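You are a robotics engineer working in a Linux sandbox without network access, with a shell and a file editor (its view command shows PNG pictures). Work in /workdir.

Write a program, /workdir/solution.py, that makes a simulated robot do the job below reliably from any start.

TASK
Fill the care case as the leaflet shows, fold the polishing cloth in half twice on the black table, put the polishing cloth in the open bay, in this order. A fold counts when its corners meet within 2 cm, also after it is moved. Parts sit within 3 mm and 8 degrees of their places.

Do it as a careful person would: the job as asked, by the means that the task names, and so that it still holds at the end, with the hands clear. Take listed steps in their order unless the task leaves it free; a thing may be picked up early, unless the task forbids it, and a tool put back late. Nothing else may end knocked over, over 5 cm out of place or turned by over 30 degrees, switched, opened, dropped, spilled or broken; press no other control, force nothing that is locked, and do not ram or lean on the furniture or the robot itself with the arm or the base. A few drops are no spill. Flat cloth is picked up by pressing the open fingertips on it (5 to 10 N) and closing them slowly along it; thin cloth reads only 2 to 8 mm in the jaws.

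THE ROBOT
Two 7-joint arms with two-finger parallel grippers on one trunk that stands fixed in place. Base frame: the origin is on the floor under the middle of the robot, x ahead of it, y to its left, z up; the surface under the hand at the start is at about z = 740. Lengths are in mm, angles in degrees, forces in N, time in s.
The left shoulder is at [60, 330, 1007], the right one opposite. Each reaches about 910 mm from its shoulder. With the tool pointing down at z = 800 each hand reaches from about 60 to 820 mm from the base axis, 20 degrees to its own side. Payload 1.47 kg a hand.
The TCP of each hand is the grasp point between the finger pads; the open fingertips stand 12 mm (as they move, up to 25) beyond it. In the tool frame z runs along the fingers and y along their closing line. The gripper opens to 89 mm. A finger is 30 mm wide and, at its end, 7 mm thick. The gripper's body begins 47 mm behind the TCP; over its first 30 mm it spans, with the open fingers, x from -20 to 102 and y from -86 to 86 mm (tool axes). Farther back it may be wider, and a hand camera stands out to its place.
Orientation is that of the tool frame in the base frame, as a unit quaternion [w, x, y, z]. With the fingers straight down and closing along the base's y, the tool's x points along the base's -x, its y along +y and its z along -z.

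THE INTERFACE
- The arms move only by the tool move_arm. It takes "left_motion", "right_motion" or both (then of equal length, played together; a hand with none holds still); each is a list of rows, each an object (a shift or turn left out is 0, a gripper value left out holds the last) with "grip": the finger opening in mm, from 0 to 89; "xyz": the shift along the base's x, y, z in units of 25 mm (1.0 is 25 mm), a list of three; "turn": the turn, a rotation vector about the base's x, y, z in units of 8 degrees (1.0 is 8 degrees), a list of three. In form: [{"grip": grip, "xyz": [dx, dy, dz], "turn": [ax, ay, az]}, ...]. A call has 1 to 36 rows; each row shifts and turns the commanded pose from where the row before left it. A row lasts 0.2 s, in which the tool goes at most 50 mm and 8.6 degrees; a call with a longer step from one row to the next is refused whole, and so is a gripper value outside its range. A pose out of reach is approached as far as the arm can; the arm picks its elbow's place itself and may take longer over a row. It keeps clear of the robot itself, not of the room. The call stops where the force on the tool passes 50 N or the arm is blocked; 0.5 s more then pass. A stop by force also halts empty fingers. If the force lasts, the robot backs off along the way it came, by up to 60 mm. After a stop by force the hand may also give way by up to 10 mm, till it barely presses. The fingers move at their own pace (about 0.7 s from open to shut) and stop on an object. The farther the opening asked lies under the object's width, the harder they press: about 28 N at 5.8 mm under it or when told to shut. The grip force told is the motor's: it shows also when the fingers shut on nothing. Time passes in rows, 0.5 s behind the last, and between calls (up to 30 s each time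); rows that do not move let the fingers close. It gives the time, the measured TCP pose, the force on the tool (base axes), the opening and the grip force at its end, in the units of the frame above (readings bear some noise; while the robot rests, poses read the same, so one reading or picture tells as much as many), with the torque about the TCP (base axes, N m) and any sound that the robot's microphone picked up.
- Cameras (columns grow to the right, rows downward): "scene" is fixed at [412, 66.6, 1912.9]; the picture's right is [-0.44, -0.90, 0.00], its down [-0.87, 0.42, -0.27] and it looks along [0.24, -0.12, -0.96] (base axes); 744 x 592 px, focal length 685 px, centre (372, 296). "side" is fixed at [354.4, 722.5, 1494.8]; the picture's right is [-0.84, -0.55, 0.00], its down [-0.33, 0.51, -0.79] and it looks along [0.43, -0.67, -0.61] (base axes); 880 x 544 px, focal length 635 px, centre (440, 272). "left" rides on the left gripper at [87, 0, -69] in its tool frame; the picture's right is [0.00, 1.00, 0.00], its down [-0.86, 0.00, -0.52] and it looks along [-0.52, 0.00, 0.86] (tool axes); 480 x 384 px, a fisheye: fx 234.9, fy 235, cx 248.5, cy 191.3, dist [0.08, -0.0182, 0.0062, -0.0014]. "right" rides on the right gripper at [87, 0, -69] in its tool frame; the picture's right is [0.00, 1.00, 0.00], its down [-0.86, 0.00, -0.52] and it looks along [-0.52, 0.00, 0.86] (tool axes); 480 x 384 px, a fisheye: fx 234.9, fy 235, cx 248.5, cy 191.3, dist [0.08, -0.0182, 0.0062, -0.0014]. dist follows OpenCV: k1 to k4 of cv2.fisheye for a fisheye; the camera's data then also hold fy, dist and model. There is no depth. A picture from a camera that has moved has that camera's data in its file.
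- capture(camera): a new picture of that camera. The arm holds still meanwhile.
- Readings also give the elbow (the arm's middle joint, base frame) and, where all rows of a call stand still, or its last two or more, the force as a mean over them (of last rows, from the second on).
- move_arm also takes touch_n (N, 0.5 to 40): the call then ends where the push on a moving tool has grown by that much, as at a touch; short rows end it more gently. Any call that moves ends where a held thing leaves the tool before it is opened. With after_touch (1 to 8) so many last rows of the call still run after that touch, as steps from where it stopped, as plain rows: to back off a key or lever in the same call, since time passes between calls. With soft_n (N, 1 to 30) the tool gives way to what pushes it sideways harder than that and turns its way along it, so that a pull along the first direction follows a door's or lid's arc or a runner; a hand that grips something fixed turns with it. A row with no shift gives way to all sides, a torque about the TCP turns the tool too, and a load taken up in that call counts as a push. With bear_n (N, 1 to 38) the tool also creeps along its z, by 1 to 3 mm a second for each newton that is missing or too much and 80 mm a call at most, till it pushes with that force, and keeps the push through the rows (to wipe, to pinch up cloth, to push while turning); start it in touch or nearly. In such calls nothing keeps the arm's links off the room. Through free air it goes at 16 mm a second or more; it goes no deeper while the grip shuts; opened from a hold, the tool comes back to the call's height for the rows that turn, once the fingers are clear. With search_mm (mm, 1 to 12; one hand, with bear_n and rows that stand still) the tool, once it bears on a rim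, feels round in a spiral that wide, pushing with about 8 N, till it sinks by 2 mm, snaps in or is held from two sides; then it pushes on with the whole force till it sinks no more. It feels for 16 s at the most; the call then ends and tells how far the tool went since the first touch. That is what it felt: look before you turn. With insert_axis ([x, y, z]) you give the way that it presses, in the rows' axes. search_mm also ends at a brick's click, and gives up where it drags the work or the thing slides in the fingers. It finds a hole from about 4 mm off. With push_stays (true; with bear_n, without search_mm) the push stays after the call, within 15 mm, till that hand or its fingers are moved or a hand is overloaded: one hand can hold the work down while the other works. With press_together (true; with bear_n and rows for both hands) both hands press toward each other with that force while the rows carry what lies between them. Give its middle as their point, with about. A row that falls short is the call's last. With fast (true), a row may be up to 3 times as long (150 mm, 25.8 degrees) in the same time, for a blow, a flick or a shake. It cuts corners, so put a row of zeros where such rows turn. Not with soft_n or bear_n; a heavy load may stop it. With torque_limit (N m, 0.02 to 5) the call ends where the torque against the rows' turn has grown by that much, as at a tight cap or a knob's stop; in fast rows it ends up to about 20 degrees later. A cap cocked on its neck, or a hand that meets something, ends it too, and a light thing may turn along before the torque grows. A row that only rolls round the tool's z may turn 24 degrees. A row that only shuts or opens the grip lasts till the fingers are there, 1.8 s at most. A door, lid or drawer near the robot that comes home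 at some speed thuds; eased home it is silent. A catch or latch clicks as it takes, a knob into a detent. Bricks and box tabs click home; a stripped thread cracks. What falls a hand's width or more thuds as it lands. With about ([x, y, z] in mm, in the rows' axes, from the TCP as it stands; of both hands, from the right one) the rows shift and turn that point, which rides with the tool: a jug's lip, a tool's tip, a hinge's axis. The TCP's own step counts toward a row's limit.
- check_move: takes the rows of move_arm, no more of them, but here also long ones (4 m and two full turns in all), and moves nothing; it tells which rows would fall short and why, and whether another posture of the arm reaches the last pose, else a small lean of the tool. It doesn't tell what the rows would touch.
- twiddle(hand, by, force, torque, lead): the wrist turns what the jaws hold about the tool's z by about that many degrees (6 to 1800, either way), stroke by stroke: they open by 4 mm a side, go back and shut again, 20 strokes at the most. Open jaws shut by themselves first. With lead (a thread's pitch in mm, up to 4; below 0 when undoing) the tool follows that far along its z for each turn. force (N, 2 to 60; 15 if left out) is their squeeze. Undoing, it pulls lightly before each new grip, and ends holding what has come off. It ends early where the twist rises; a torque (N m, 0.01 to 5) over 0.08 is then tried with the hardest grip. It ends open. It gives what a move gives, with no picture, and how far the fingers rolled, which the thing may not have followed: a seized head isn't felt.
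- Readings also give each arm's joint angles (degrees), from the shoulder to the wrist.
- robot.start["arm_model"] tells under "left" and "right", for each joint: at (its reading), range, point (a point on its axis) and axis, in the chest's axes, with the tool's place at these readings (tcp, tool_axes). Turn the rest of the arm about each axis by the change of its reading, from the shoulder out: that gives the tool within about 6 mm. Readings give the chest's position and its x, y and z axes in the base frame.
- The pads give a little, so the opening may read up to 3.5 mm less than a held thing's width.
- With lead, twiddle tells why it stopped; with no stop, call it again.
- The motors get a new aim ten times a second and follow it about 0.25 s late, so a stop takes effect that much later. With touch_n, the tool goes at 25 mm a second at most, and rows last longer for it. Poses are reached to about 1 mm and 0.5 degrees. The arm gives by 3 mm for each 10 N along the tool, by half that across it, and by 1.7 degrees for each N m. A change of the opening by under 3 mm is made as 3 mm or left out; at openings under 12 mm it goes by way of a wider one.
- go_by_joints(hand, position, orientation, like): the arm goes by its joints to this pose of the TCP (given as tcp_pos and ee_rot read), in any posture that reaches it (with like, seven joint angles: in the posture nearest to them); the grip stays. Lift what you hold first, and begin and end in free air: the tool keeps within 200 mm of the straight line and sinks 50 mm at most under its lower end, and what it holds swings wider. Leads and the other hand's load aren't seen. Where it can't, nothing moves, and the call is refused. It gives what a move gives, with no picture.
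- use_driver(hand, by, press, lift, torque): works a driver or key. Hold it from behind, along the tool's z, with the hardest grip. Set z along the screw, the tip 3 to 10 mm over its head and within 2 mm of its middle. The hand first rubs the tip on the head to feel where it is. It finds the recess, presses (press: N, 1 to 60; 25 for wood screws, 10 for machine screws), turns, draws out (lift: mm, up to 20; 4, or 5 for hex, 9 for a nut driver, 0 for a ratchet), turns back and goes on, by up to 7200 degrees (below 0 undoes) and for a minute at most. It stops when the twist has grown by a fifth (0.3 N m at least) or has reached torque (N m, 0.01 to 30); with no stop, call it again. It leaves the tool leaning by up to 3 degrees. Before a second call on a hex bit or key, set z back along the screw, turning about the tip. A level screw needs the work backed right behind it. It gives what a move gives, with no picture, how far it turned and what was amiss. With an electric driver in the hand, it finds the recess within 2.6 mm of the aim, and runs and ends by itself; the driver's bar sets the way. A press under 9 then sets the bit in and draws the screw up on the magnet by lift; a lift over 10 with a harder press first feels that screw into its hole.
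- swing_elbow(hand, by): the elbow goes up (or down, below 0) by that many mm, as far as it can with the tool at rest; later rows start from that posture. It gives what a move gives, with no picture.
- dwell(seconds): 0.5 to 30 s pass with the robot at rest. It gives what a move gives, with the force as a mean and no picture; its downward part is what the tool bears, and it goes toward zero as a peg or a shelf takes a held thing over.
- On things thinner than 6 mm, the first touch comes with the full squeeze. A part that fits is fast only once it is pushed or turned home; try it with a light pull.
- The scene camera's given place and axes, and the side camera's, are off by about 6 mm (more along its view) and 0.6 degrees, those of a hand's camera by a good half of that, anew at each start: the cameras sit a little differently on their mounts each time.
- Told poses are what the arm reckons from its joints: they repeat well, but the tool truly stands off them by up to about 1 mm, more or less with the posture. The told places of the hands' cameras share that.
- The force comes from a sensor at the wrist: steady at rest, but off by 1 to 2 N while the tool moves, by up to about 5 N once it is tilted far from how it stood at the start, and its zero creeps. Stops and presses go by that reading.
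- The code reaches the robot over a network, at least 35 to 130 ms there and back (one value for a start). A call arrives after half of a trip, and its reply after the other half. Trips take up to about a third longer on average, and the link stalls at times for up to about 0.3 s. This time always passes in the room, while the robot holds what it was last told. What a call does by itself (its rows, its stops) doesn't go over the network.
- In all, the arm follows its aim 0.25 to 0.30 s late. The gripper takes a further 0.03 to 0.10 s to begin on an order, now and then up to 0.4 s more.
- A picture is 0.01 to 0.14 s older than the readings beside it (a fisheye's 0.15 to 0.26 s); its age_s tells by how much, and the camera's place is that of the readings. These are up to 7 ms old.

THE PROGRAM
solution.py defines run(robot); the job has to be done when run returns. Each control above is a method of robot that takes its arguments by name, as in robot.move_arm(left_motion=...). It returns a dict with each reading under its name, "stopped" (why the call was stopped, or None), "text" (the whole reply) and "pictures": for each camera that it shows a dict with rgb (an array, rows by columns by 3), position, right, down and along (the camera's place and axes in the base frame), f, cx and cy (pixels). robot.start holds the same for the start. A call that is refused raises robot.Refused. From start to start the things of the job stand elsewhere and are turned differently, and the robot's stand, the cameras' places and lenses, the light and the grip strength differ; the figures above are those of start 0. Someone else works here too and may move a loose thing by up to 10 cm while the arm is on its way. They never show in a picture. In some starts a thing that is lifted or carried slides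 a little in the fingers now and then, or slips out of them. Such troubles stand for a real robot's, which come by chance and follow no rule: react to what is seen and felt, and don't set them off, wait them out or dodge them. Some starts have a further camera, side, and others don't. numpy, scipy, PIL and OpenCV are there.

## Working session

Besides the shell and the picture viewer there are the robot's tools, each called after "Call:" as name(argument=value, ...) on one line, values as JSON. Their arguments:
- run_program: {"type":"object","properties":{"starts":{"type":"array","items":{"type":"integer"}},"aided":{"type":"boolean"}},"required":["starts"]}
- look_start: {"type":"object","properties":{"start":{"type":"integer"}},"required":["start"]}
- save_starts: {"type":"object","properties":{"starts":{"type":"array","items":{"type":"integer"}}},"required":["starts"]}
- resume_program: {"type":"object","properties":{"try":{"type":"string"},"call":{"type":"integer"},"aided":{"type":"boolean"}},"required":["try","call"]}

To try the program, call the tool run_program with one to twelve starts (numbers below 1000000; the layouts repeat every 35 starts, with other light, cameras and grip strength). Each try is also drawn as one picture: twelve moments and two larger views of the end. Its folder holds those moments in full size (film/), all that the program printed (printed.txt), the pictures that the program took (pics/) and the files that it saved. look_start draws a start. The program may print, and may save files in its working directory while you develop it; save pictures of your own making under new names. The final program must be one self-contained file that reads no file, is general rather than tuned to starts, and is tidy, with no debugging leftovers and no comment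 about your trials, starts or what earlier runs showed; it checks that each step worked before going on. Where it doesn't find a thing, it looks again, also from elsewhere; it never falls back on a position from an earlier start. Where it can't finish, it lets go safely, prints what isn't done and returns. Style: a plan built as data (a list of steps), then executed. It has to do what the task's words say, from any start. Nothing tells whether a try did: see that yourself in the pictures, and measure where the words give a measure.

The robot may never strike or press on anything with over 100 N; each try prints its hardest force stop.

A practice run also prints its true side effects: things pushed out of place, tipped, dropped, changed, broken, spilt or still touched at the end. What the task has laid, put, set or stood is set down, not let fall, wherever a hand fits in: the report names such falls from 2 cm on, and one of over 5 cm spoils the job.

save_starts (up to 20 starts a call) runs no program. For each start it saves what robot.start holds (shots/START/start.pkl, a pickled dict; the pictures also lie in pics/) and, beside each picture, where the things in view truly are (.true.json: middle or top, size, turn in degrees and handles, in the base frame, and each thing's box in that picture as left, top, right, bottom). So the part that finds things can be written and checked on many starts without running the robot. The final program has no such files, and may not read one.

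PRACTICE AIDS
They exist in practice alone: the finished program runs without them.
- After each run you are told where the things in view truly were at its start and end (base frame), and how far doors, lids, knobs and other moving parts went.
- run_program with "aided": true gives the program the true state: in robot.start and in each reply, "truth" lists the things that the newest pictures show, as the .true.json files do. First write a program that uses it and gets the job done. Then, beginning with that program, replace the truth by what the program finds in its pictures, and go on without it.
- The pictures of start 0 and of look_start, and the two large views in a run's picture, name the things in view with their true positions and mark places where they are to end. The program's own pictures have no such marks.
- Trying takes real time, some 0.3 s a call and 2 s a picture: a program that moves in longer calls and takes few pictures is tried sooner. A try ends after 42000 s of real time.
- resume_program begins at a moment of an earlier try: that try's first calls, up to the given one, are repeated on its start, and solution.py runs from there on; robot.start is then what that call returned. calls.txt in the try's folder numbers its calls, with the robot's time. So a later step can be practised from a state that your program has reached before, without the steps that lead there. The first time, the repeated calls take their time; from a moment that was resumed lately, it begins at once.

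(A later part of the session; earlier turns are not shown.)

Call:
run_program(starts=[29,64,99,134,169,204,239,274,38,73,108,143], aided=true)

```text
start 29: the program ran to its end; ended at 1977 s after 887 calls; force stops 0; side effects: none; picture: runs/033_start29/film.png
truly, at the start (base frame, mm): care case middle [455.0, -385.0, 760.0], turned -103.0 degrees; groove wash bottle middle [548.0, 383.0, 789.0], turned -123.0 degrees; stylus drops vial middle [467.0, 406.0, 770.0], turned -74.0 degrees; bubble level middle [366.0, 276.0, 756.0], turned -20.0 degrees; singles adapter middle [680.0, 269.0, 759.0], turned -86.0 degrees; tip putty pot middle [463.0, 169.0, 760.0], turned -116.0 degrees; groove brush middle [276.0, 227.0, 759.0], turned 131.0 degrees; polishing cloth middle [374.0, -26.0, 761.0], its own corners [[337.0, 88.0, 741.0], [346.0, -30.0, 741.0], [460.0, -72.0, 748.0], [310.0, -10.0, 741.0]], 24% lying open; black table top [550.0, -120.0, 740.0], turned -90.0 degrees; open bay top [396.0, -371.0, 748.0], turned -103.0 degrees; care kit leaflet middle [757.0, -151.0, 873.0], turned -91.0 degrees
truly, at the end (base frame, mm): care case middle [456.0, -386.0, 760.0], turned -104.0 degrees; groove wash bottle middle [598.0, -348.0, 797.0], turned -154.0 degrees; stylus drops vial middle [538.0, -323.0, 778.0], turned -168.0 degrees; bubble level middle [583.0, -416.0, 764.0], turned -18.0 degrees; singles adapter middle [566.0, -485.0, 767.0], turned -163.0 degrees; tip putty pot middle [502.0, -478.0, 768.0], turned -176.0 degrees; groove brush middle [520.0, -401.0, 767.0], turned 76.0 degrees; polishing cloth middle [494.0, 49.0, 742.0], its own corners [[632.0, -97.0, 745.0], [354.0, -107.0, 741.0], [359.0, 196.0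, 741.0], [638.0, 205.0, 741.0]], 90% lying open; black table top [550.0, -120.0, 740.0], turned -90.0 degrees; open bay top [396.0, -371.0, 748.0], turned -104.0 degrees
spread the cloth: the fingers closed without the cloth
Not done: spread the cloth; fold the cloth; slide the halved cloth to the edge; fold the cloth again; slide the folded cloth to the edge; put the cloth in the bay; draw the cloth off the bay's walls

start 64: the program ran to its end; ended at 935 s after 440 calls; force stops 0; side effects: none; picture: runs/033_start64/film.png
truly, at the start (base frame, mm): care case middle [455.0, -385.0, 760.0], turned -103.0 degrees; groove wash bottle middle [548.0, 383.0, 789.0], turned -123.0 degrees; stylus drops vial middle [467.0, 406.0, 770.0], turned -74.0 degrees; bubble level middle [366.0, 276.0, 756.0], turned -20.0 degrees; singles adapter middle [680.0, 269.0, 759.0], turned -86.0 degrees; tip putty pot middle [463.0, 169.0, 760.0], turned -116.0 degrees; groove brush middle [276.0, 227.0, 759.0], turned 131.0 degrees; polishing cloth middle [374.0, -26.0, 761.0], its own corners [[337.0, 88.0, 741.0], [346.0, -30.0, 741.0], [460.0, -72.0, 748.0], [310.0, -10.0, 741.0]], 24% lying open; black table top [550.0, -120.0, 740.0], turned -90.0 degrees; open bay top [396.0, -371.0, 748.0], turned -103.0 degrees; care kit leaflet middle [757.0, -151.0, 873.0], turned -91.0 degrees
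truly, at the end (base frame, mm): care case middle [455.0, -385.0, 760.0], turned -103.0 degrees; groove wash bottle middle [599.0, -348.0, 797.0], turned -139.0 degrees; stylus drops vial middle [539.0, -323.0, 778.0], turned 177.0 degrees; bubble level middle [582.0, -416.0, 764.0], turned -17.0 degrees; singles adapter middle [566.0, -485.0, 767.0], turned -163.0 degrees; tip putty pot middle [502.0, -476.0, 768.0], turned -176.0 degrees; groove brush middle [520.0, -402.0, 767.0], turned 77.0 degrees; polishing cloth middle [385.0, -374.0, 754.0], its own corners [[343.0, -282.0, 760.0], [347.0, -279.0, 755.0], [342.0, -281.0, 752.0], [345.0, -283.0, 749.0]], 26% lying open; black table top [550.0, -120.0, 740.0], turned -90.0 degrees; open bay top [396.0, -371.0, 748.0], turned -103.0 degrees
All done.

start 99: the program ran to its end; ended at 719 s after 354 calls; force stops 0; side effects: none; picture: runs/033_start99/film.png
truly, at the start (base frame, mm): care case middle [455.0, -385.0, 760.0], turned -103.0 degrees; groove wash bottle middle [548.0, 383.0, 789.0], turned -123.0 degrees; stylus drops vial middle [467.0, 406.0, 770.0], turned -74.0 degrees; bubble level middle [366.0, 276.0, 756.0], turned -20.0 degrees; singles adapter middle [680.0, 269.0, 759.0], turned -86.0 degrees; tip putty pot middle [463.0, 169.0, 760.0], turned -116.0 degrees; groove brush middle [276.0, 227.0, 759.0], turned 131.0 degrees; polishing cloth middle [374.0, -26.0, 761.0], its own corners [[337.0, 88.0, 741.0], [346.0, -30.0, 741.0], [460.0, -72.0, 748.0], [310.0, -10.0, 741.0]], 24% lying open; black table top [550.0, -120.0, 740.0], turned -90.0 degrees; open bay top [396.0, -371.0, 748.0], turned -103.0 degrees; care kit leaflet middle [757.0, -151.0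, 873.0], turned -91.0 degrees
truly, at the end (base frame, mm): care case middle [453.0, -385.0, 760.0], turned -103.0 degrees; groove wash bottle middle [596.0, -347.0, 797.0], turned -138.0 degrees; stylus drops vial middle [536.0, -323.0, 778.0], turned -167.0 degrees; bubble level middle [580.0, -415.0, 764.0], turned -17.0 degrees; singles adapter middle [564.0, -484.0, 767.0], turned -162.0 degrees; tip putty pot middle [499.0, -476.0, 768.0], turned -175.0 degrees; groove brush middle [297.0, 279.0, 759.0], turned 114.0 degrees; polishing cloth middle [374.0, -26.0, 761.0], its own corners [[337.0, 88.0, 741.0], [346.0, -30.0, 741.0], [460.0, -72.0, 748.0], [310.0, -10.0, 741.0]], 24% lying open; black table top [550.0, -120.0, 740.0], turned -90.0 degrees; open bay top [393.0, -371.0, 748.0], turned -103.0 degrees
seat the singles adapter: stopped in row 8 (left hand): the held thing left the tool; the commanded pose is now the measured one
seat the groove brush: the groove brush does not go into its pocket
seat the groove brush: an arm fell short of its aim
seat the groove brush: an arm fell short of its aim
seat the groove brush: an arm fell short of its aim
seat the groove brush: an arm fell short of its aim
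seat the groove brush: an arm fell short of its aim
seat the groove brush: an arm fell short of its aim
seat the groove brush: an arm fell short of its aim
seat the groove brush: an arm fell short of its aim
seat the groove brush: an arm fell short of its aim
seat the groove brush: an arm fell short of its aim
seat the groove brush: an arm fell short of its aim
seat the groove brush: an arm fell short of its aim
seat the groove brush: an arm fell short of its aim
seat the groove brush: an arm fell short of its aim
seat the groove brush: an arm fell short of its aim
seat the groove brush: an arm fell short of its aim
seat the groove brush: an arm fell short of its aim
seat the groove brush: an arm fell short of its aim
Not done: seat the groove brush; spread the cloth; fold the cloth; slide the halved cloth to the edge; fold the cloth again; slide the folded cloth to the edge; put the cloth in the bay; draw the cloth off the bay's walls

start 134: the program ran to its end; ended at 939 s after 461 calls; force stops 0; side effects: none; picture: runs/033_start134/film.png
truly, at the start (base frame, mm): care case middle [455.0, -385.0, 760.0], turned -103.0 degrees; groove wash bottle middle [548.0, 383.0, 789.0], turned -123.0 degrees; stylus drops vial middle [467.0, 406.0, 770.0], turned -74.0 degrees; bubble level middle [366.0, 276.0, 756.0], turned -20.0 degrees; singles adapter middle [680.0, 269.0, 759.0], turned -86.0 degrees; tip putty pot middle [463.0, 169.0, 760.0], turned -116.0 degrees; groove brush middle [276.0, 227.0, 759.0], turned 131.0 degrees; polishing cloth middle [374.0, -26.0, 761.0], its own corners [[337.0, 88.0, 741.0], [346.0, -30.0, 741.0], [460.0, -72.0, 748.0], [310.0, -10.0, 741.0]], 24% lying open; black table top [550.0, -120.0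, 740.0], turned -90.0 degrees; open bay top [396.0, -371.0, 748.0], turned -103.0 degrees; care kit leaflet middle [757.0, -151.0, 873.0], turned -91.0 degrees
truly, at the end (base frame, mm): care case middle [455.0, -385.0, 760.0], turned -103.0 degrees; groove wash bottle middle [598.0, -348.0, 797.0], turned -152.0 degrees; stylus drops vial middle [538.0, -323.0, 778.0], turned -166.0 degrees; bubble level middle [582.0, -415.0, 764.0], turned -15.0 degrees; singles adapter middle [566.0, -484.0, 767.0], turned -162.0 degrees; tip putty pot middle [502.0, -477.0, 768.0], turned -175.0 degrees; groove brush middle [519.0, -401.0, 767.0], turned 77.0 degrees; polishing cloth middle [389.0, -366.0, 754.0], its own corners [[302.0, -424.0, 750.0], [315.0, -425.0, 767.0], [314.0, -422.0, 767.0], [303.0, -424.0, 749.0]], 25% lying open; black table top [550.0, -120.0, 740.0], turned -90.0 degrees; open bay top [396.0, -371.0, 748.0], turned -103.0 degrees
All done.

start 169: the program ran to its end; ended at 1291 s after 581 calls; force stops 0; side effects: none; picture: runs/033_start169/film.png
truly, at the start (base frame, mm): care case middle [455.0, -385.0, 760.0], turned -103.0 degrees; groove wash bottle middle [548.0, 383.0, 789.0], turned -123.0 degrees; stylus drops vial middle [467.0, 406.0, 770.0], turned -74.0 degrees; bubble level middle [366.0, 276.0, 756.0], turned -20.0 degrees; singles adapter middle [680.0, 269.0, 759.0], turned -86.0 degrees; tip putty pot middle [463.0, 169.0, 760.0], turned -116.0 degrees; groove brush middle [276.0, 227.0, 759.0], turned 131.0 degrees; polishing cloth middle [374.0, -26.0, 761.0], its own corners [[337.0, 88.0, 741.0], [346.0, -30.0, 741.0], [460.0, -72.0, 748.0], [310.0, -10.0, 741.0]], 24% lying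 open; black table top [550.0, -120.0, 740.0], turned -90.0 degrees; open bay top [396.0, -371.0, 748.0], turned -103.0 degrees
truly, at the end (base frame, mm): care case middle [455.0, -385.0, 760.0], turned -103.0 degrees; groove wash bottle middle [597.0, -348.0, 797.0], turned -154.0 degrees; stylus drops vial middle [539.0, -323.0, 778.0], turned 169.0 degrees; bubble level middle [583.0, -415.0, 764.0], turned -16.0 degrees; singles adapter middle [566.0, -484.0, 767.0], turned -162.0 degrees; tip putty pot middle [502.0, -477.0, 768.0], turned -175.0 degrees; groove brush middle [519.0, -400.0, 767.0], turned 77.0 degrees; polishing cloth middle [387.0, -372.0, 757.0], its own corners [[299.0, -427.0, 750.0], [316.0, -421.0, 772.0], [301.0, -435.0, 759.0], [300.0, -424.0, 755.0]], 23% lying open; black table top [550.0, -120.0, 740.0], turned -90.0 degrees; open bay top [396.0, -371.0, 748.0], turned -103.0 degrees
spread the cloth: stopped in row 3 (left hand): the held thing left the tool; the commanded pose is now the measured one
All done.

start 204: the program ran to its end; ended at 889 s after 419 calls; force stops 0; side effects: none; picture: runs/033_start204/film.png
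truly, at the start (base frame, mm): care case middle [455.0, -385.0, 760.0], turned -103.0 degrees; groove wash bottle middle [548.0, 383.0, 789.0], turned -123.0 degrees; stylus drops vial middle [467.0, 406.0, 770.0], turned -74.0 degrees; bubble level middle [366.0, 276.0, 756.0], turned -20.0 degrees; singles adapter middle [680.0, 269.0, 759.0], turned -86.0 degrees; tip putty pot middle [463.0, 169.0, 760.0], turned -116.0 degrees; groove brush middle [276.0, 227.0, 759.0], turned 131.0 degrees; polishing cloth middle [374.0, -26.0, 761.0], its own corners [[337.0, 88.0, 741.0], [346.0, -30.0, 741.0], [460.0, -72.0, 748.0], [310.0, -10.0, 741.0]], 24% lying open; black table top [550.0, -120.0, 740.0], turned -90.0 degrees; open bay top [396.0, -371.0, 748.0], turned -103.0 degrees; care kit leaflet middle [757.0, -151.0, 873.0], turned -91.0 degrees
truly, at the end (base frame, mm): care case middle [455.0, -385.0, 760.0], turned -103.0 degrees; groove wash bottle middle [599.0, -348.0, 797.0], turned -138.0 degrees; stylus drops vial middle [538.0, -323.0, 778.0], turned -146.0 degrees; bubble level middle [583.0, -415.0, 764.0], turned -16.0 degrees; singles adapter middle [567.0, -483.0, 767.0], turned -161.0 degrees; tip putty pot middle [501.0, -477.0, 768.0], turned -175.0 degrees; groove brush middle [520.0, -400.0, 767.0], turned 77.0 degrees; polishing cloth middle [384.0, -376.0, 755.0], its own corners [[343.0, -284.0, 749.0], [348.0, -285.0, 749.0], [340.0, -294.0, 765.0], [347.0, -281.0, 752.0]], 25% lying open; black table top [550.0, -120.0, 740.0], turned -90.0 degrees; open bay top [396.0, -371.0, 748.0], turned -103.0 degrees
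All done.

start 239: the program ran to its end; ended at 958 s after 435 calls; force stops 0; side effects: none; picture: runs/033_start239/film.png
truly, at the start (base frame, mm): care case middle [455.0, -385.0, 760.0], turned -103.0 degrees; groove wash bottle middle [548.0, 383.0, 789.0], turned -123.0 degrees; stylus drops vial middle [467.0, 406.0, 770.0], turned -74.0 degrees; bubble level middle [366.0, 276.0, 756.0], turned -20.0 degrees; singles adapter middle [680.0, 269.0, 759.0], turned -86.0 degrees; tip putty pot middle [463.0, 169.0, 760.0], turned -116.0 degrees; groove brush middle [276.0, 227.0, 759.0], turned 131.0 degrees; polishing cloth middle [374.0, -26.0, 761.0], its own corners [[337.0, 88.0, 741.0], [346.0, -30.0, 741.0], [460.0, -72.0, 748.0], [310.0, -10.0, 741.0]], 24% lying open; black table top [550.0, -120.0, 740.0], turned -90.0 degrees; open bay top [396.0, -371.0, 748.0], turned -103.0 degrees
truly, at the end (base frame, mm): care case middle [455.0, -385.0, 760.0], turned -103.0 degrees; groove wash bottle middle [599.0, -348.0, 797.0], turned -140.0 degrees; stylus drops vial middle [538.0, -323.0, 778.0], turned -167.0 degrees; bubble level middle [583.0, -416.0, 764.0], turned -47.0 degrees; singles adapter middle [566.0, -482.0, 767.0], turned -161.0 degrees; tip putty pot middle [502.0, -476.0, 768.0], turned -175.0 degrees; groove brush middle [520.0, -400.0, 767.0], turned 77.0 degrees; polishing cloth middle [382.0, -370.0, 756.0], its own corners [[299.0, -433.0, 755.0], [310.0, -435.0, 758.0], [313.0, -428.0, 767.0], [299.0, -433.0, 749.0]], 26% lying open; black table top [550.0, -120.0, 740.0], turned -90.0 degrees; open bay top [396.0, -371.0, 748.0], turned -103.0 degrees
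All done.

start 274: the program ran to its end; ended at 1096 s after 518 calls; force stops 0; side effects: none; picture: runs/033_start274/film.png
truly, at the start (base frame, mm): care case middle [455.0, -385.0, 760.0], turned -103.0 degrees; groove wash bottle middle [548.0, 383.0, 789.0], turned -123.0 degrees; stylus drops vial middle [467.0, 406.0, 770.0], turned -74.0 degrees; bubble level middle [366.0, 276.0, 756.0], turned -20.0 degrees; singles adapter middle [680.0, 269.0, 759.0], turned -86.0 degrees; tip putty pot middle [463.0, 169.0, 760.0], turned -116.0 degrees; groove brush middle [276.0, 227.0, 759.0], turned 131.0 degrees; polishing cloth middle [374.0, -26.0, 761.0], its own corners [[337.0, 88.0, 741.0], [346.0, -30.0, 741.0], [460.0, -72.0, 748.0], [310.0, -10.0, 741.0]], 24% lying open; black table top [550.0, -120.0, 740.0], turned -90.0 degrees; open bay top [396.0, -371.0, 748.0], turned -103.0 degrees; care kit leaflet middle [757.0, -151.0, 873.0], turned -91.0 degrees
truly, at the end (base frame, mm): care case middle [455.0, -385.0, 760.0], turned -103.0 degrees; groove wash bottle middle [598.0, -346.0, 797.0], turned -138.0 degrees; stylus drops vial middle [538.0, -323.0, 778.0], turned -153.0 degrees; bubble level middle [582.0, -415.0, 764.0], turned -17.0 degrees; singles adapter middle [566.0, -483.0, 767.0], turned -162.0 degrees; tip putty pot middle [502.0, -476.0, 768.0], turned -176.0 degrees; groove brush middle [520.0, -400.0, 767.0], turned 77.0 degrees; polishing cloth middle [376.0, -375.0, 755.0], its own corners [[291.0, -437.0, 751.0], [310.0, -436.0, 771.0], [303.0, -423.0, 766.0], [290.0, -439.0, 749.0]], 26% lying open; black table top [550.0, -120.0, 740.0], turned -90.0 degrees; open bay top [396.0, -371.0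, 748.0], turned -103.0 degrees
All done.

start 38: the program ran to its end; ended at 974 s after 492 calls; force stops 0; side effects: none; picture: runs/033_start38/film.png
truly, at the start (base frame, mm): care case middle [523.0, -184.0, 760.0], turned -2.0 degrees; groove wash bottle middle [438.0, 592.0, 789.0], turned -61.0 degrees; stylus drops vial middle [383.0, 299.0, 770.0], turned -146.0 degrees; bubble level middle [541.0, 310.0, 756.0], turned -108.0 degrees; singles adapter middle [752.0, 386.0, 759.0], turned 17.0 degrees; tip putty pot middle [669.0, 584.0, 760.0], turned -111.0 degrees; groove brush middle [492.0, 412.0, 759.0], turned 31.0 degrees; polishing cloth middle [500.0, 155.0, 756.0], its own corners [[479.0, 266.0, 741.0], [499.0, 169.0, 741.0], [604.0, 48.0, 741.0], [392.0, 105.0, 741.0]], 30% lying open; black table top [650.0, 80.0, 740.0], turned -90.0 degrees; open bay top [521.0, -244.0, 748.0], turned -2.0 degrees
truly, at the end (base frame, mm): care case middle [523.0, -184.0, 760.0], turned -2.0 degrees; groove wash bottle middle [458.0, -52.0, 797.0], turned -125.0 degrees; stylus drops vial middle [445.0, -115.0, 778.0], turned -111.0 degrees; bubble level middle [528.0, -54.0, 764.0], turned -66.0 degrees; singles adapter middle [598.0, -56.0, 767.0], turned 1.0 degrees; tip putty pot middle [603.0, -120.0, 768.0], turned 128.0 degrees; groove brush middle [525.0, -117.0, 767.0], turned -2.0 degrees; polishing cloth middle [532.0, -229.0, 758.0], its own corners [[462.0, -167.0, 750.0], [447.0, -166.0, 751.0], [448.0, -165.0, 752.0], [466.0, -170.0, 749.0]], 22% lying open; black table top [650.0, 80.0, 740.0], turned -90.0 degrees; open bay top [521.0, -245.0, 748.0], turned -2.0 degrees
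seat the singles adapter: stopped in row 5 (left hand): the held thing left the tool; the commanded pose is now the measured one
seat the singles adapter: stopped in row 5 (right hand): the held thing left the tool; the commanded pose is now the measured one
All done.

start 73: the program ran to its end; ended at 809 s after 414 calls; force stops 0; side effects: none; picture: runs/033_start73/film.png
truly, at the start (base frame, mm): care case middle [523.0, -183.0, 760.0], turned -2.0 degrees; groove wash bottle middle [438.0, 592.0, 789.0], turned -61.0 degrees; stylus drops vial middle [383.0, 299.0, 770.0], turned -146.0 degrees; bubble level middle [541.0, 310.0, 756.0], turned -108.0 degrees; singles adapter middle [751.0, 386.0, 759.0], turned 17.0 degrees; tip putty pot middle [669.0, 585.0, 760.0], turned -111.0 degrees; groove brush middle [492.0, 412.0, 759.0], turned 31.0 degrees; polishing cloth middle [500.0, 155.0, 756.0], its own corners [[479.0, 266.0, 741.0], [499.0, 169.0, 741.0], [604.0, 48.0, 741.0], [392.0, 105.0, 741.0]], 30% lying open; black table top [650.0, 80.0, 740.0], turned -90.0 degrees; open bay top [521.0, -244.0, 748.0], turned -2.0 degrees; care kit leaflet middle [801.0, 107.0, 873.0], turned -101.0 degrees
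truly, at the end (base frame, mm): care case middle [523.0, -183.0, 760.0], turned -2.0 degrees; groove wash bottle middle [456.0, -50.0, 797.0], turned -123.0 degrees; stylus drops vial middle [445.0, -114.0, 778.0], turned -103.0 degrees; bubble level middle [527.0, -53.0, 764.0], turned -66.0 degrees; singles adapter middle [597.0, -55.0, 767.0], turned -88.0 degrees; tip putty pot middle [603.0, -119.0, 768.0], turned 151.0 degrees; groove brush middle [526.0, -117.0, 767.0], turned -2.0 degrees; polishing cloth middle [534.0, -234.0, 754.0], its own corners [[465.0, -170.0, 750.0], [453.0, -162.0, 755.0], [457.0, -165.0, 758.0], [469.0, -171.0, 749.0]], 26% lying open; black table top [650.0, 80.0, 740.0], turned -90.0 degrees; open bay top [521.0, -244.0, 748.0], turned -2.0 degrees
All done.

start 108: the program ran to its end; ended at 826 s after 428 calls; force stops 0; side effects: none; picture: runs/033_start108/film.png
truly, at the start (base frame, mm): care case middle [523.0, -184.0, 760.0], turned -2.0 degrees; groove wash bottle middle [438.0, 592.0, 789.0], turned -61.0 degrees; stylus drops vial middle [383.0, 299.0, 770.0], turned -146.0 degrees; bubble level middle [541.0, 310.0, 756.0], turned -108.0 degrees; singles adapter middle [752.0, 386.0, 759.0], turned 17.0 degrees; tip putty pot middle [669.0, 584.0, 760.0], turned -111.0 degrees; groove brush middle [492.0, 412.0, 759.0], turned 31.0 degrees; polishing cloth middle [500.0, 155.0, 756.0], its own corners [[479.0, 266.0, 741.0], [499.0, 169.0, 741.0], [604.0, 48.0, 741.0], [392.0, 105.0, 741.0]], 30% lying open; black table top [650.0, 80.0, 740.0], turned -90.0 degrees; open bay top [521.0, -244.0, 748.0], turned -2.0 degrees; care kit leaflet middle [801.0, 107.0, 873.0], turned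 -101.0 degrees
truly, at the end (base frame, mm): care case middle [523.0, -183.0, 760.0], turned -2.0 degrees; groove wash bottle middle [457.0, -51.0, 797.0], turned -122.0 degrees; stylus drops vial middle [445.0, -115.0, 778.0], turned -105.0 degrees; bubble level middle [527.0, -53.0, 764.0], turned -66.0 degrees; singles adapter middle [598.0, -56.0, 767.0], turned -13.0 degrees; tip putty pot middle [604.0, -121.0, 768.0], turned 127.0 degrees; groove brush middle [526.0, -117.0, 767.0], turned -3.0 degrees; polishing cloth middle [523.0, -229.0, 756.0], its own corners [[455.0, -169.0, 750.0], [441.0, -162.0, 755.0], [445.0, -158.0, 759.0], [456.0, -171.0, 749.0]], 25% lying open; black table top [650.0, 80.0, 740.0], turned -90.0 degrees; open bay top [521.0, -244.0, 748.0], turned -2.0 degrees
put the cloth in the bay: the fingers did not get all of the cloth's layers
All done.

start 143: the program ran to its end; ended at 880 s after 448 calls; force stops 0; side effects: none; picture: runs/033_start143/film.png
truly, at the start (base frame, mm): care case middle [523.0, -184.0, 760.0], turned -2.0 degrees; groove wash bottle middle [438.0, 592.0, 789.0], turned -61.0 degrees; stylus drops vial middle [383.0, 299.0, 770.0], turned -146.0 degrees; bubble level middle [541.0, 310.0, 756.0], turned -108.0 degrees; singles adapter middle [752.0, 386.0, 759.0], turned 17.0 degrees; tip putty pot middle [669.0, 584.0, 760.0], turned -111.0 degrees; groove brush middle [492.0, 412.0, 759.0], turned 31.0 degrees; polishing cloth middle [500.0, 155.0, 756.0], its own corners [[479.0, 266.0, 741.0], [499.0, 169.0, 741.0], [604.0, 48.0, 741.0], [392.0, 105.0, 741.0]], 30% lying open; black table top [650.0, 80.0, 740.0], turned -90.0 degrees; open bay top [521.0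, -244.0, 748.0], turned -2.0 degrees; care kit leaflet middle [801.0, 107.0, 873.0], turned -101.0 degrees
truly, at the end (base frame, mm): care case middle [523.0, -184.0, 760.0], turned -2.0 degrees; groove wash bottle middle [458.0, -51.0, 797.0], turned -125.0 degrees; stylus drops vial middle [446.0, -116.0, 778.0], turned -112.0 degrees; bubble level middle [527.0, -53.0, 764.0], turned -66.0 degrees; singles adapter middle [597.0, -56.0, 767.0], turned 17.0 degrees; tip putty pot middle [604.0, -121.0, 768.0], turned -141.0 degrees; groove brush middle [526.0, -117.0, 767.0], turned -2.0 degrees; polishing cloth middle [535.0, -233.0, 756.0], its own corners [[466.0, -169.0, 751.0], [454.0, -161.0, 754.0], [458.0, -164.0, 756.0], [469.0, -172.0, 749.0]], 26% lying open; black table top [650.0, 80.0, 740.0], turned -90.0 degrees; open bay top [521.0, -245.0, 748.0], turned -2.0 degrees
All done.
```

```bash
cd /workdir; cp exp/clean_031.py solution.py; for s in 64 134 169 204 239 274 38 73 108 143; do echo == $s; grep -E "OVERVIEW|CASE|OPEN SIDE" runs/033_start$s/log.txt | tr '\n' ' '; echo; awk '/OPEN SIDE/{p=1} p' runs/033_start$s/log.txt | grep -E "TRUE|CLAMP|FAR|LANDINGS|SAYS|SLID" | cut -c1-170; done
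```

```text
== 64
OVERVIEW 0 scene CASE [455.4, -384.7] -104.0 near 193.1 left 527.5 OPEN SIDE 1.0 
    TRUE [4, 322, 318, 319, 315, 5] local [[349, 76, 1], [352, 78, 2], [671, 78, 4], [667, 77, 1]]
SLID (2,)
    TRUE [4, 320, 317, 317, 314, 4] local [[26, 72, 1], [29, 74, 2], [346, 72, 4], [343, 71, 1]]
SLID (2,)
    TRUE [7, 318, 315, 316, 313, 4] local [[-20, 72, -5], [-18, 74, 1], [298, 72, 3], [295, 71, 1]]
CLAMP (0, 32) {'left': ([48, 90], 2.8)}
FAR [[279.2, 83.2], [283.1, -64.1]] [124, 48, 884]
    TRUE [2, 225, 227, 225, 227, 4] local [[124, 71, 166], [125, 71, 168], [279, 83, 4], [279, 80, 1]]
    TRUE [8, 10, 12, 8, 9, 4] local [[277, 80, 14], [283, 78, 9], [279, 83, 5], [278, 80, 2]]
SLID (4,)
    TRUE [7, 7, 8, 6, 6, 3] local [[40, -72, 9], [34, -70, 5], [38, -74, 3], [38, -72, 1]]
SLID (4,)
    TRUE [9, 10, 11, 8, 7, 3] local [[-18, -71, 8], [-24, -68, 2], [-19, -73, -2], [-19, -70, -3]]
LANDINGS [(90.0, 180, -14, [-5, -19]), (270.0, 180, -194, [-5, -19])]
CLAMP (0, 32) {'left': ([-37, 90], 7.6)}
    TRUE [7, 8, 11, 6, 7, 5] local [[811, -85, 20], [808, -81, 15], [810, -86, 12], [812, -83, 9]]
SAYS All done.
== 134
OVERVIEW 2 right CASE [456.1, -385.7] -103.4 near 191.0 left 533.5 OPEN SIDE -1.0 
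    TRUE [297, 299, 5, 4, 293, 295] local [[362, 88, 2], [659, 88, 2], [661, 85, 1], [366, 86, 1]]
SLID (2,)
    TRUE [291, 294, 4, 4, 288, 291] local [[323, -72, 2], [32, -80, 2], [29, -77, 1], [320, -70, 1]]
SLID (2,)
    TRUE [292, 294, 4, 5, 289, 291] local [[277, -73, 2], [-15, -84, 0], [-17, -82, -4], [274, -71, 1]]
CLAMP (0, 32) {'left': ([-50, 90], 2.9)}
FAR [[260.7, 77.3], [260.2, -81.3]] [114, -50, 874]
    TRUE [207, 214, 4, 10, 209, 215] local [[260, -82, 3], [116, -82, 152], [106, -79, 151], [260, -78, 1]]
    TRUE [8, 10, 4, 6, 7, 9] local [[260, -82, 2], [261, -77, 8], [255, -77, 9], [260, -78, 1]]
SLID (4,)
    TRUE [8, 9, 3, 6, 8, 9] local [[40, 88, 3], [38, 82, 8], [44, 83, 9], [40, 86, 1]]
SLID (4,)
    TRUE [14, 16, 2, 8, 15, 16] local [[-18, 79, -6], [-23, 73, 6], [-16, 75, 9], [-17, 78, -7]]
LANDINGS [(90.0, 0, -193, [-1, -21]), (270.0, 0, -13, [-1, -21])]
CLAMP (0, 32) {'left': ([44, 90], 7.3)}
    TRUE [21, 21, 1, 3, 22, 21] local [[953, -124, 10], [954, -111, 27], [951, -112, 27], [953, -123, 9]]
SAYS All done.
== 169
OVERVIEW 0 scene CASE [454.2, -385.5] -103.4 near 191.8 left 534.7 OPEN SIDE -1.0 OPEN SIDE -1.0 
    TRUE [295, 296, 4, 3, 292, 293] local [[367, 86, 2], [662, 88, 2], [663, 85, 1], [370, 83, 1]]
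SLID (2,)
    TRUE [292, 294, 4, 3, 290, 291] local [[327, -74, 2], [35, -88, 2], [33, -86, 1], [324, -71, 1]]
SLID (2,)
    TRUE [289, 291, 4, 4, 286, 288] local [[277, -74, 2], [-12, -82, -1], [-14, -79, -2], [274, -71, 1]]
CLAMP (0, 32) {'left': ([-48, 90], 2.7)}
FAR [[262.1, 76.0], [261.4, -81.5]] [114, -48, 874]
    TRUE [213, 211, 5, 4, 214, 211] local [[260, -82, 2], [112, -78, 155], [111, -78, 151], [260, -77, 1]]
    TRUE [11, 9, 5, 7, 11, 9] local [[259, -83, 2], [262, -77, 11], [255, -78, 9], [258, -78, 1]]
SLID (4,)
    TRUE [14, 14, 4, 8, 12, 11] local [[95, 137, 2], [84, 133, 10], [89, 127, 9], [92, 134, 1]]
SAYS spread the cloth: stopped in row 3 (left hand): the held thing left the tool; the commanded pose is now the measured one
    TRUE [298, 299, 6, 3, 295, 296] local [[357, 85, 1], [655, 88, 1], [656, 88, 4], [360, 85, 6]]
SLID (2,)
    TRUE [296, 296, 6, 3, 293, 293] local [[327, -71, 1], [31, -85, 1], [31, -86, 4], [324, -71, 6]]
SLID (2,)
    TRUE [292, 295, 6, 9, 290, 292] local [[281, -70, 1], [-11, -81, -7], [-14, -82, 1], [278, -70, 6]]
CLAMP (0, 32) {'left': ([-49, 90], 2.7)}
FAR [[262.1, 75.8], [261.0, -81.9]] [113, -49, 873]
    TRUE [213, 213, 6, 3, 207, 207] local [[262, -82, 1], [112, -79, 152], [114, -80, 154], [259, -81, 6]]
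    TRUE [19, 12, 5, 11, 15, 10] local [[259, -83, 1], [256, -76, 18], [264, -80, 11], [256, -83, 5]]
SLID (4,)
    TRUE [18, 10, 5, 12, 14, 9] local [[56, 109, 1], [58, 100, 17], [51, 107, 10], [59, 108, 5]]
SLID (4,)
    TRUE [18, 9, 5, 13, 14, 8] local [[-16, 83, -1], [-14, 74, 14], [-22, 80, 5], [-14, 82, 3]]
LANDINGS [(90.0, 0, -193, [-1, -21]), (270.0, 0, -13, [-1, -21])]
CLAMP (0, 32) {'left': ([44, 90], 4.3)}
    TRUE [28, 12, 6, 24, 24, 12] local [[955, -128, 10], [949, -111, 32], [963, -126, 19], [952, -127, 15]]
SAYS All done.
== 204
OVERVIEW 0 scene CASE [454.9, -387.2] -103.2 near 194.2 left 524.4 OPEN SIDE 1.0 
    TRUE [5, 315, 317, 313, 315, 4] local [[662, 78, 1], [660, 73, 1], [347, 76, 1], [345, 78, 4]]
SLID (2,)
    TRUE [5, 310, 313, 308, 311, 5] local [[339, 72, 1], [337, 67, 1], [29, 68, 1], [26, 71, 3]]
SLID (2,)
    TRUE [4, 306, 313, 305, 312, 13] local [[292, 71, 1], [291, 67, 1], [-14, 67, -9], [-21, 70, 1]]
CLAMP (0, 32) {'left': ([45, 90], 2.7)}
FAR [[278.2, 79.5], [280.2, -64.6]] [122, 45, 882]
    TRUE [6, 224, 227, 224, 227, 5] local [[276, 79, 1], [277, 73, 1], [120, 67, 161], [121, 68, 166]]
    TRUE [6, 17, 7, 16, 6, 15] local [[276, 79, 1], [276, 73, 1], [270, 74, 16], [280, 75, 5]]
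SLID (4,)
    TRUE [6, 20, 7, 20, 5, 20] local [[28, -60, 1], [29, -54, 1], [40, -60, 17], [25, -55, 4]]
SLID (4,)
    TRUE [7, 21, 6, 25, 9, 22] local [[-21, -70, -2], [-20, -64, -6], [-10, -70, 16], [-25, -66, 1]]
LANDINGS [(90.0, 180, -13, [-5, -19]), (270.0, 180, -193, [-5, -19])]
CLAMP (0, 32) {'left': ([-36, 90], 8.6)}
    TRUE [5, 19, 6, 20, 5, 20] local [[811, -86, 9], [812, -81, 9], [821, -89, 25], [808, -82, 12]]
SAYS All done.
== 239
OVERVIEW 0 scene CASE [455.3, -385.7] -103.3 near 185.4 left 523.7 OPEN SIDE -1.0 
    TRUE [296, 301, 6, 6, 292, 297] local [[355, 86, 5], [651, 89, 2], [656, 86, 1], [359, 86, 1]]
SLID (2,)
    TRUE [293, 298, 6, 5, 290, 295] local [[323, -70, 6], [30, -78, 2], [25, -76, 1], [320, -70, 1]]
SLID (2,)
    TRUE [293, 296, 5, 6, 290, 293] local [[280, -72, 5], [-13, -82, 0], [-16, -79, -4], [277, -72, 1]]
CLAMP (0, 32) {'left': ([-48, 90], 2.8)}
FAR [[261.5, 74.8], [259.8, -82.0]] [114, -48, 874]
    TRUE [208, 209, 4, 3, 210, 211] local [[261, -83, 5], [113, -79, 151], [111, -77, 151], [260, -82, 1]]
    TRUE [5, 11, 3, 8, 7, 12] local [[259, -84, 4], [260, -80, 7], [254, -79, 12], [258, -83, 1]]
SLID (4,)
    TRUE [5, 12, 3, 8, 7, 14] local [[54, 110, 4], [52, 106, 7], [56, 102, 13], [55, 109, 1]]
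SLID (4,)
    TRUE [6, 14, 9, 9, 14, 20] local [[-22, 80, 2], [-23, 75, 6], [-17, 73, 13], [-18, 79, -6]]
LANDINGS [(90.0, 0, -193, [-1, -21]), (270.0, 0, -13, [-1, -21])]
CLAMP (0, 32) {'left': ([42, 90], 4.8)}
    TRUE [12, 19, 6, 12, 14, 23] local [[961, -121, 15], [963, -110, 18], [956, -107, 27], [961, -121, 9]]
SAYS All done.
== 274
OVERVIEW 0 scene CASE [454.1, -385.0] -103.5 near 170.7 left 534.0 OPEN SIDE -1.0 
    TRUE [296, 299, 2, 5, 295, 298] local [[365, 87, 3], [661, 85, 5], [664, 86, 1], [366, 86, 1]]
SLID (2,)
    TRUE [294, 298, 2, 5, 293, 297] local [[325, -75, 3], [31, -83, 4], [27, -84, 1], [324, -74, 1]]
SLID (2,)
    TRUE [292, 295, 2, 8, 291, 294] local [[281, -72, 3], [-11, -81, 4], [-14, -83, -3], [280, -71, 1]]
CLAMP (0, 32) {'left': ([-50, 90], 3.3)}
FAR [[257.7, 70.4], [255.4, -86.1]] [114, -50, 874]
    TRUE [204, 204, 3, 3, 205, 205] local [[255, -87, 3], [114, -79, 150], [112, -81, 148], [255, -85, 1]]
    TRUE [15, 14, 2, 10, 16, 16] local [[255, -87, 3], [253, -79, 15], [245, -85, 13], [255, -86, 1]]
SLID (4,)
    TRUE [12, 11, 2, 10, 14, 13] local [[62, 114, 3], [59, 106, 12], [68, 109, 11], [62, 114, 1]]
SLID (4,)
    TRUE [15, 13, 2, 10, 17, 15] local [[-17, 86, -1], [-18, 77, 11], [-10, 83, 10], [-16, 86, -3]]
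SLID (4,)
    TRUE [14, 14, 2, 11, 16, 15] local [[-24, 79, -4], [-26, 70, 7], [-18, 77, 8], [-23, 79, -6]]
LANDINGS [(90.0, 0, -193, [-1, -20]), (270.0, 0, -13, [-1, -20])]
CLAMP (0, 32) {'left': ([45, 90], 7.3)}
    TRUE [28, 24, 3, 16, 30, 27] local [[967, -115, 11], [966, -96, 31], [953, -103, 26], [969, -116, 9]]
SAYS All done.
== 38
OVERVIEW 1 right CASE [522.2, -183.7] -2.2 near 293.5 left 735.0 OPEN SIDE -1.0 
    TRUE [298, 301, 7, 4, 291, 294] local [[254, 297, 2], [253, -1, 3], [251, -4, 1], [252, 290, 1]]
SLID (2,)
    TRUE [295, 298, 7, 4, 288, 291] local [[322, 4, 2], [27, 13, 4], [24, 13, 1], [315, 6, 1]]
SLID (2,)
    TRUE [298, 301, 7, 5, 291, 294] local [[279, -75, 2], [-19, -72, 0], [-22, -71, -4], [272, -73, 1]]
CLAMP (0, 23) {'left': ([66, 90], 2.7), 'right': ([-54, -90], 2.7)}
FAR [[259.9, 78.7], [255.1, -88.1]] [116, -54, 876]
    TRUE [212, 212, 5, 2, 212, 212] local [[255, -82, 3], [115, -66, 162], [114, -65, 161], [252, -79, 1]]
    TRUE [12, 9, 5, 4, 16, 14] local [[259, -80, 2], [271, -81, 1], [268, -82, 4], [255, -77, 1]]
SLID (4,)
    TRUE [13, 10, 4, 4, 16, 14] local [[49, 101, 2], [36, 100, 1], [39, 102, 3], [52, 98, 1]]
SLID (4,)
    TRUE [13, 10, 5, 4, 17, 14] local [[-10, 75, 2], [-23, 74, 0], [-20, 76, 2], [-6, 73, 0]]
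LANDINGS [(90.0, 180, 88, [20, -1]), (-90.0, 180, -92, [20, -1])]
CLAMP (0, 32) {'right': ([45, 90], 4.1)}
    TRUE [15, 14, 5, 2, 20, 19] local [[171, -243, 10], [156, -242, 11], [157, -241, 12], [175, -246, 9]]
SAYS All done.
== 73
OVERVIEW 3 left CASE [522.4, -182.7] -1.9 near 294.2 left 729.4 OPEN SIDE -1.0 
    TRUE [298, 298, 5, 2, 294, 294] local [[255, 293, 3], [252, -5, 3], [252, -5, 1], [252, 289, 1]]
SLID (2,)
    TRUE [295, 295, 5, 3, 291, 291] local [[320, 1, 3], [25, 14, 4], [25, 14, 1], [316, 4, 1]]
SLID (2,)
    TRUE [297, 298, 5, 2, 293, 294] local [[277, -80, 3], [-20, -71, -4], [-21, -71, -6], [273, -77, 1]]
CLAMP (0, 20) {'left': ([68, 90], 2.9), 'right': ([-52, -90], 2.9)}
FAR [[254.4, 59.7], [241.6, -89.0]] [115, -52, 875]
    TRUE [215, 213, 3, 10, 215, 213] local [[243, -94, 3], [114, -64, 172], [113, -55, 167], [241, -93, 1]]
    TRUE [23, 19, 2, 7, 25, 20] local [[243, -94, 2], [253, -94, 23], [247, -91, 20], [242, -93, 1]]
SLID (4,)
    TRUE [14, 8, 2, 8, 16, 10] local [[41, 93, 2], [31, 102, 6], [36, 96, 7], [43, 92, 1]]
SLID (4,)
    TRUE [13, 8, 3, 7, 16, 11] local [[-6, 76, 2], [-15, 85, 5], [-12, 79, 7], [-4, 74, 1]]
LANDINGS [(90.0, 180, 88, [20, -1]), (-90.0, 180, -92, [20, -1])]
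CLAMP (0, 32) {'right': ([51, 90], 4.4)}
    TRUE [15, 12, 4, 6, 19, 16] local [[174, -247, 10], [162, -239, 15], [166, -242, 18], [178, -248, 9]]
SAYS All done.
== 108
OVERVIEW 0 scene CASE [521.7, -184.0] -2.1 near 292.9 left 729.3 OPEN SIDE -1.0 
    TRUE [298, 301, 5, 4, 294, 297] local [[252, 299, 3], [252, 1, 4], [252, -2, 1], [251, 295, 1]]
SLID (2,)
    TRUE [293, 296, 4, 4, 290, 293] local [[318, 2, 3], [25, 15, 4], [22, 15, 1], [315, 4, 1]]
SLID (2,)
    TRUE [296, 298, 4, 7, 293, 295] local [[277, -75, 3], [-19, -72, -2], [-21, -72, -9], [274, -73, 1]]
CLAMP (0, 20) {'left': ([65, 90], 12.0), 'right': ([-55, -90], 3.3)}
FAR [[255.2, 58.8], [244.3, -89.0]] [115, -55, 875]
    TRUE [216, 195, 4, 26, 217, 196] local [[243, -93, 4], [112, -61, 173], [113, -69, 148], [241, -93, 1]]
    TRUE [30, 39, 4, 23, 33, 42] local [[243, -93, 4], [255, -91, 31], [236, -83, 41], [241, -93, 1]]
SLID (4,)
    TRUE [17, 20, 2, 19, 20, 21] local [[51, 99, 2], [35, 105, 5], [46, 105, 20], [53, 98, 1]]
SLID (4,)
    TRUE [18, 19, 2, 17, 20, 21] local [[-1, 74, 2], [-17, 81, 5], [-7, 81, 19], [1, 73, 1]]
LANDINGS [(90.0, 180, 88, [20, -1]), (-90.0, 180, -92, [20, -1])]
SAYS put the cloth in the bay: the fingers did not get all of the cloth's layers
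SLID (4,)
    TRUE [17, 18, 2, 12, 17, 20] local [[-13, 74, -3], [-29, 79, -3], [-26, 81, 8], [-13, 72, -4]]
LANDINGS [(90.0, 180, 88, [20, -1]), (-90.0, 180, -92, [20, -1])]
CLAMP (0, 32) {'right': ([46, 90], 5.1)}
    TRUE [16, 17, 2, 7, 18, 20] local [[164, -245, 10], [150, -238, 15], [154, -234, 19], [165, -247, 9]]
SAYS All done.
== 143
OVERVIEW 0 scene CASE [523.3, -184.2] -2.0 near 292.1 left 710.4 OPEN SIDE -1.0 
    TRUE [296, 299, 7, 6, 292, 295] local [[254, 293, 3], [252, -3, 5], [249, -6, 1], [249, 289, 1]]
SLID (2,)
    TRUE [293, 296, 6, 5, 289, 292] local [[320, 4, 3], [27, 14, 5], [24, 16, 1], [316, 8, 1]]
SLID (2,)
    TRUE [297, 299, 6, 6, 293, 295] local [[275, -79, 3], [-22, -71, -1], [-24, -69, -6], [271, -75, 1]]
CLAMP (0, 20) {'left': ([67, 90], 2.7), 'right': ([-53, -90], 3.1)}
FAR [[258.4, 67.4], [248.4, -87.8]] [116, -53, 876]
    TRUE [214, 214, 6, 10, 213, 213] local [[248, -89, 3], [113, -67, 167], [112, -57, 165], [245, -84, 1]]
    TRUE [18, 13, 6, 7, 23, 17] local [[248, -89, 4], [258, -93, 18], [252, -90, 16], [246, -84, 1]]
SLID (4,)
    TRUE [14, 8, 5, 7, 18, 12] local [[51, 102, 3], [41, 111, 5], [45, 105, 7], [54, 99, 1]]
SLID (4,)
    TRUE [13, 8, 5, 7, 18, 12] local [[-10, 77, 2], [-19, 86, 5], [-15, 80, 7], [-7, 73, 1]]
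LANDINGS [(90.0, 180, 88, [20, -1]), (-90.0, 180, -92, [20, -1])]
CLAMP (0, 32) {'right': ([49, 90], 4.4)}
    TRUE [15, 11, 5, 5, 19, 15] local [[174, -244, 11], [162, -236, 14], [166, -239, 16], [177, -247, 9]]
SAYS All done.
```

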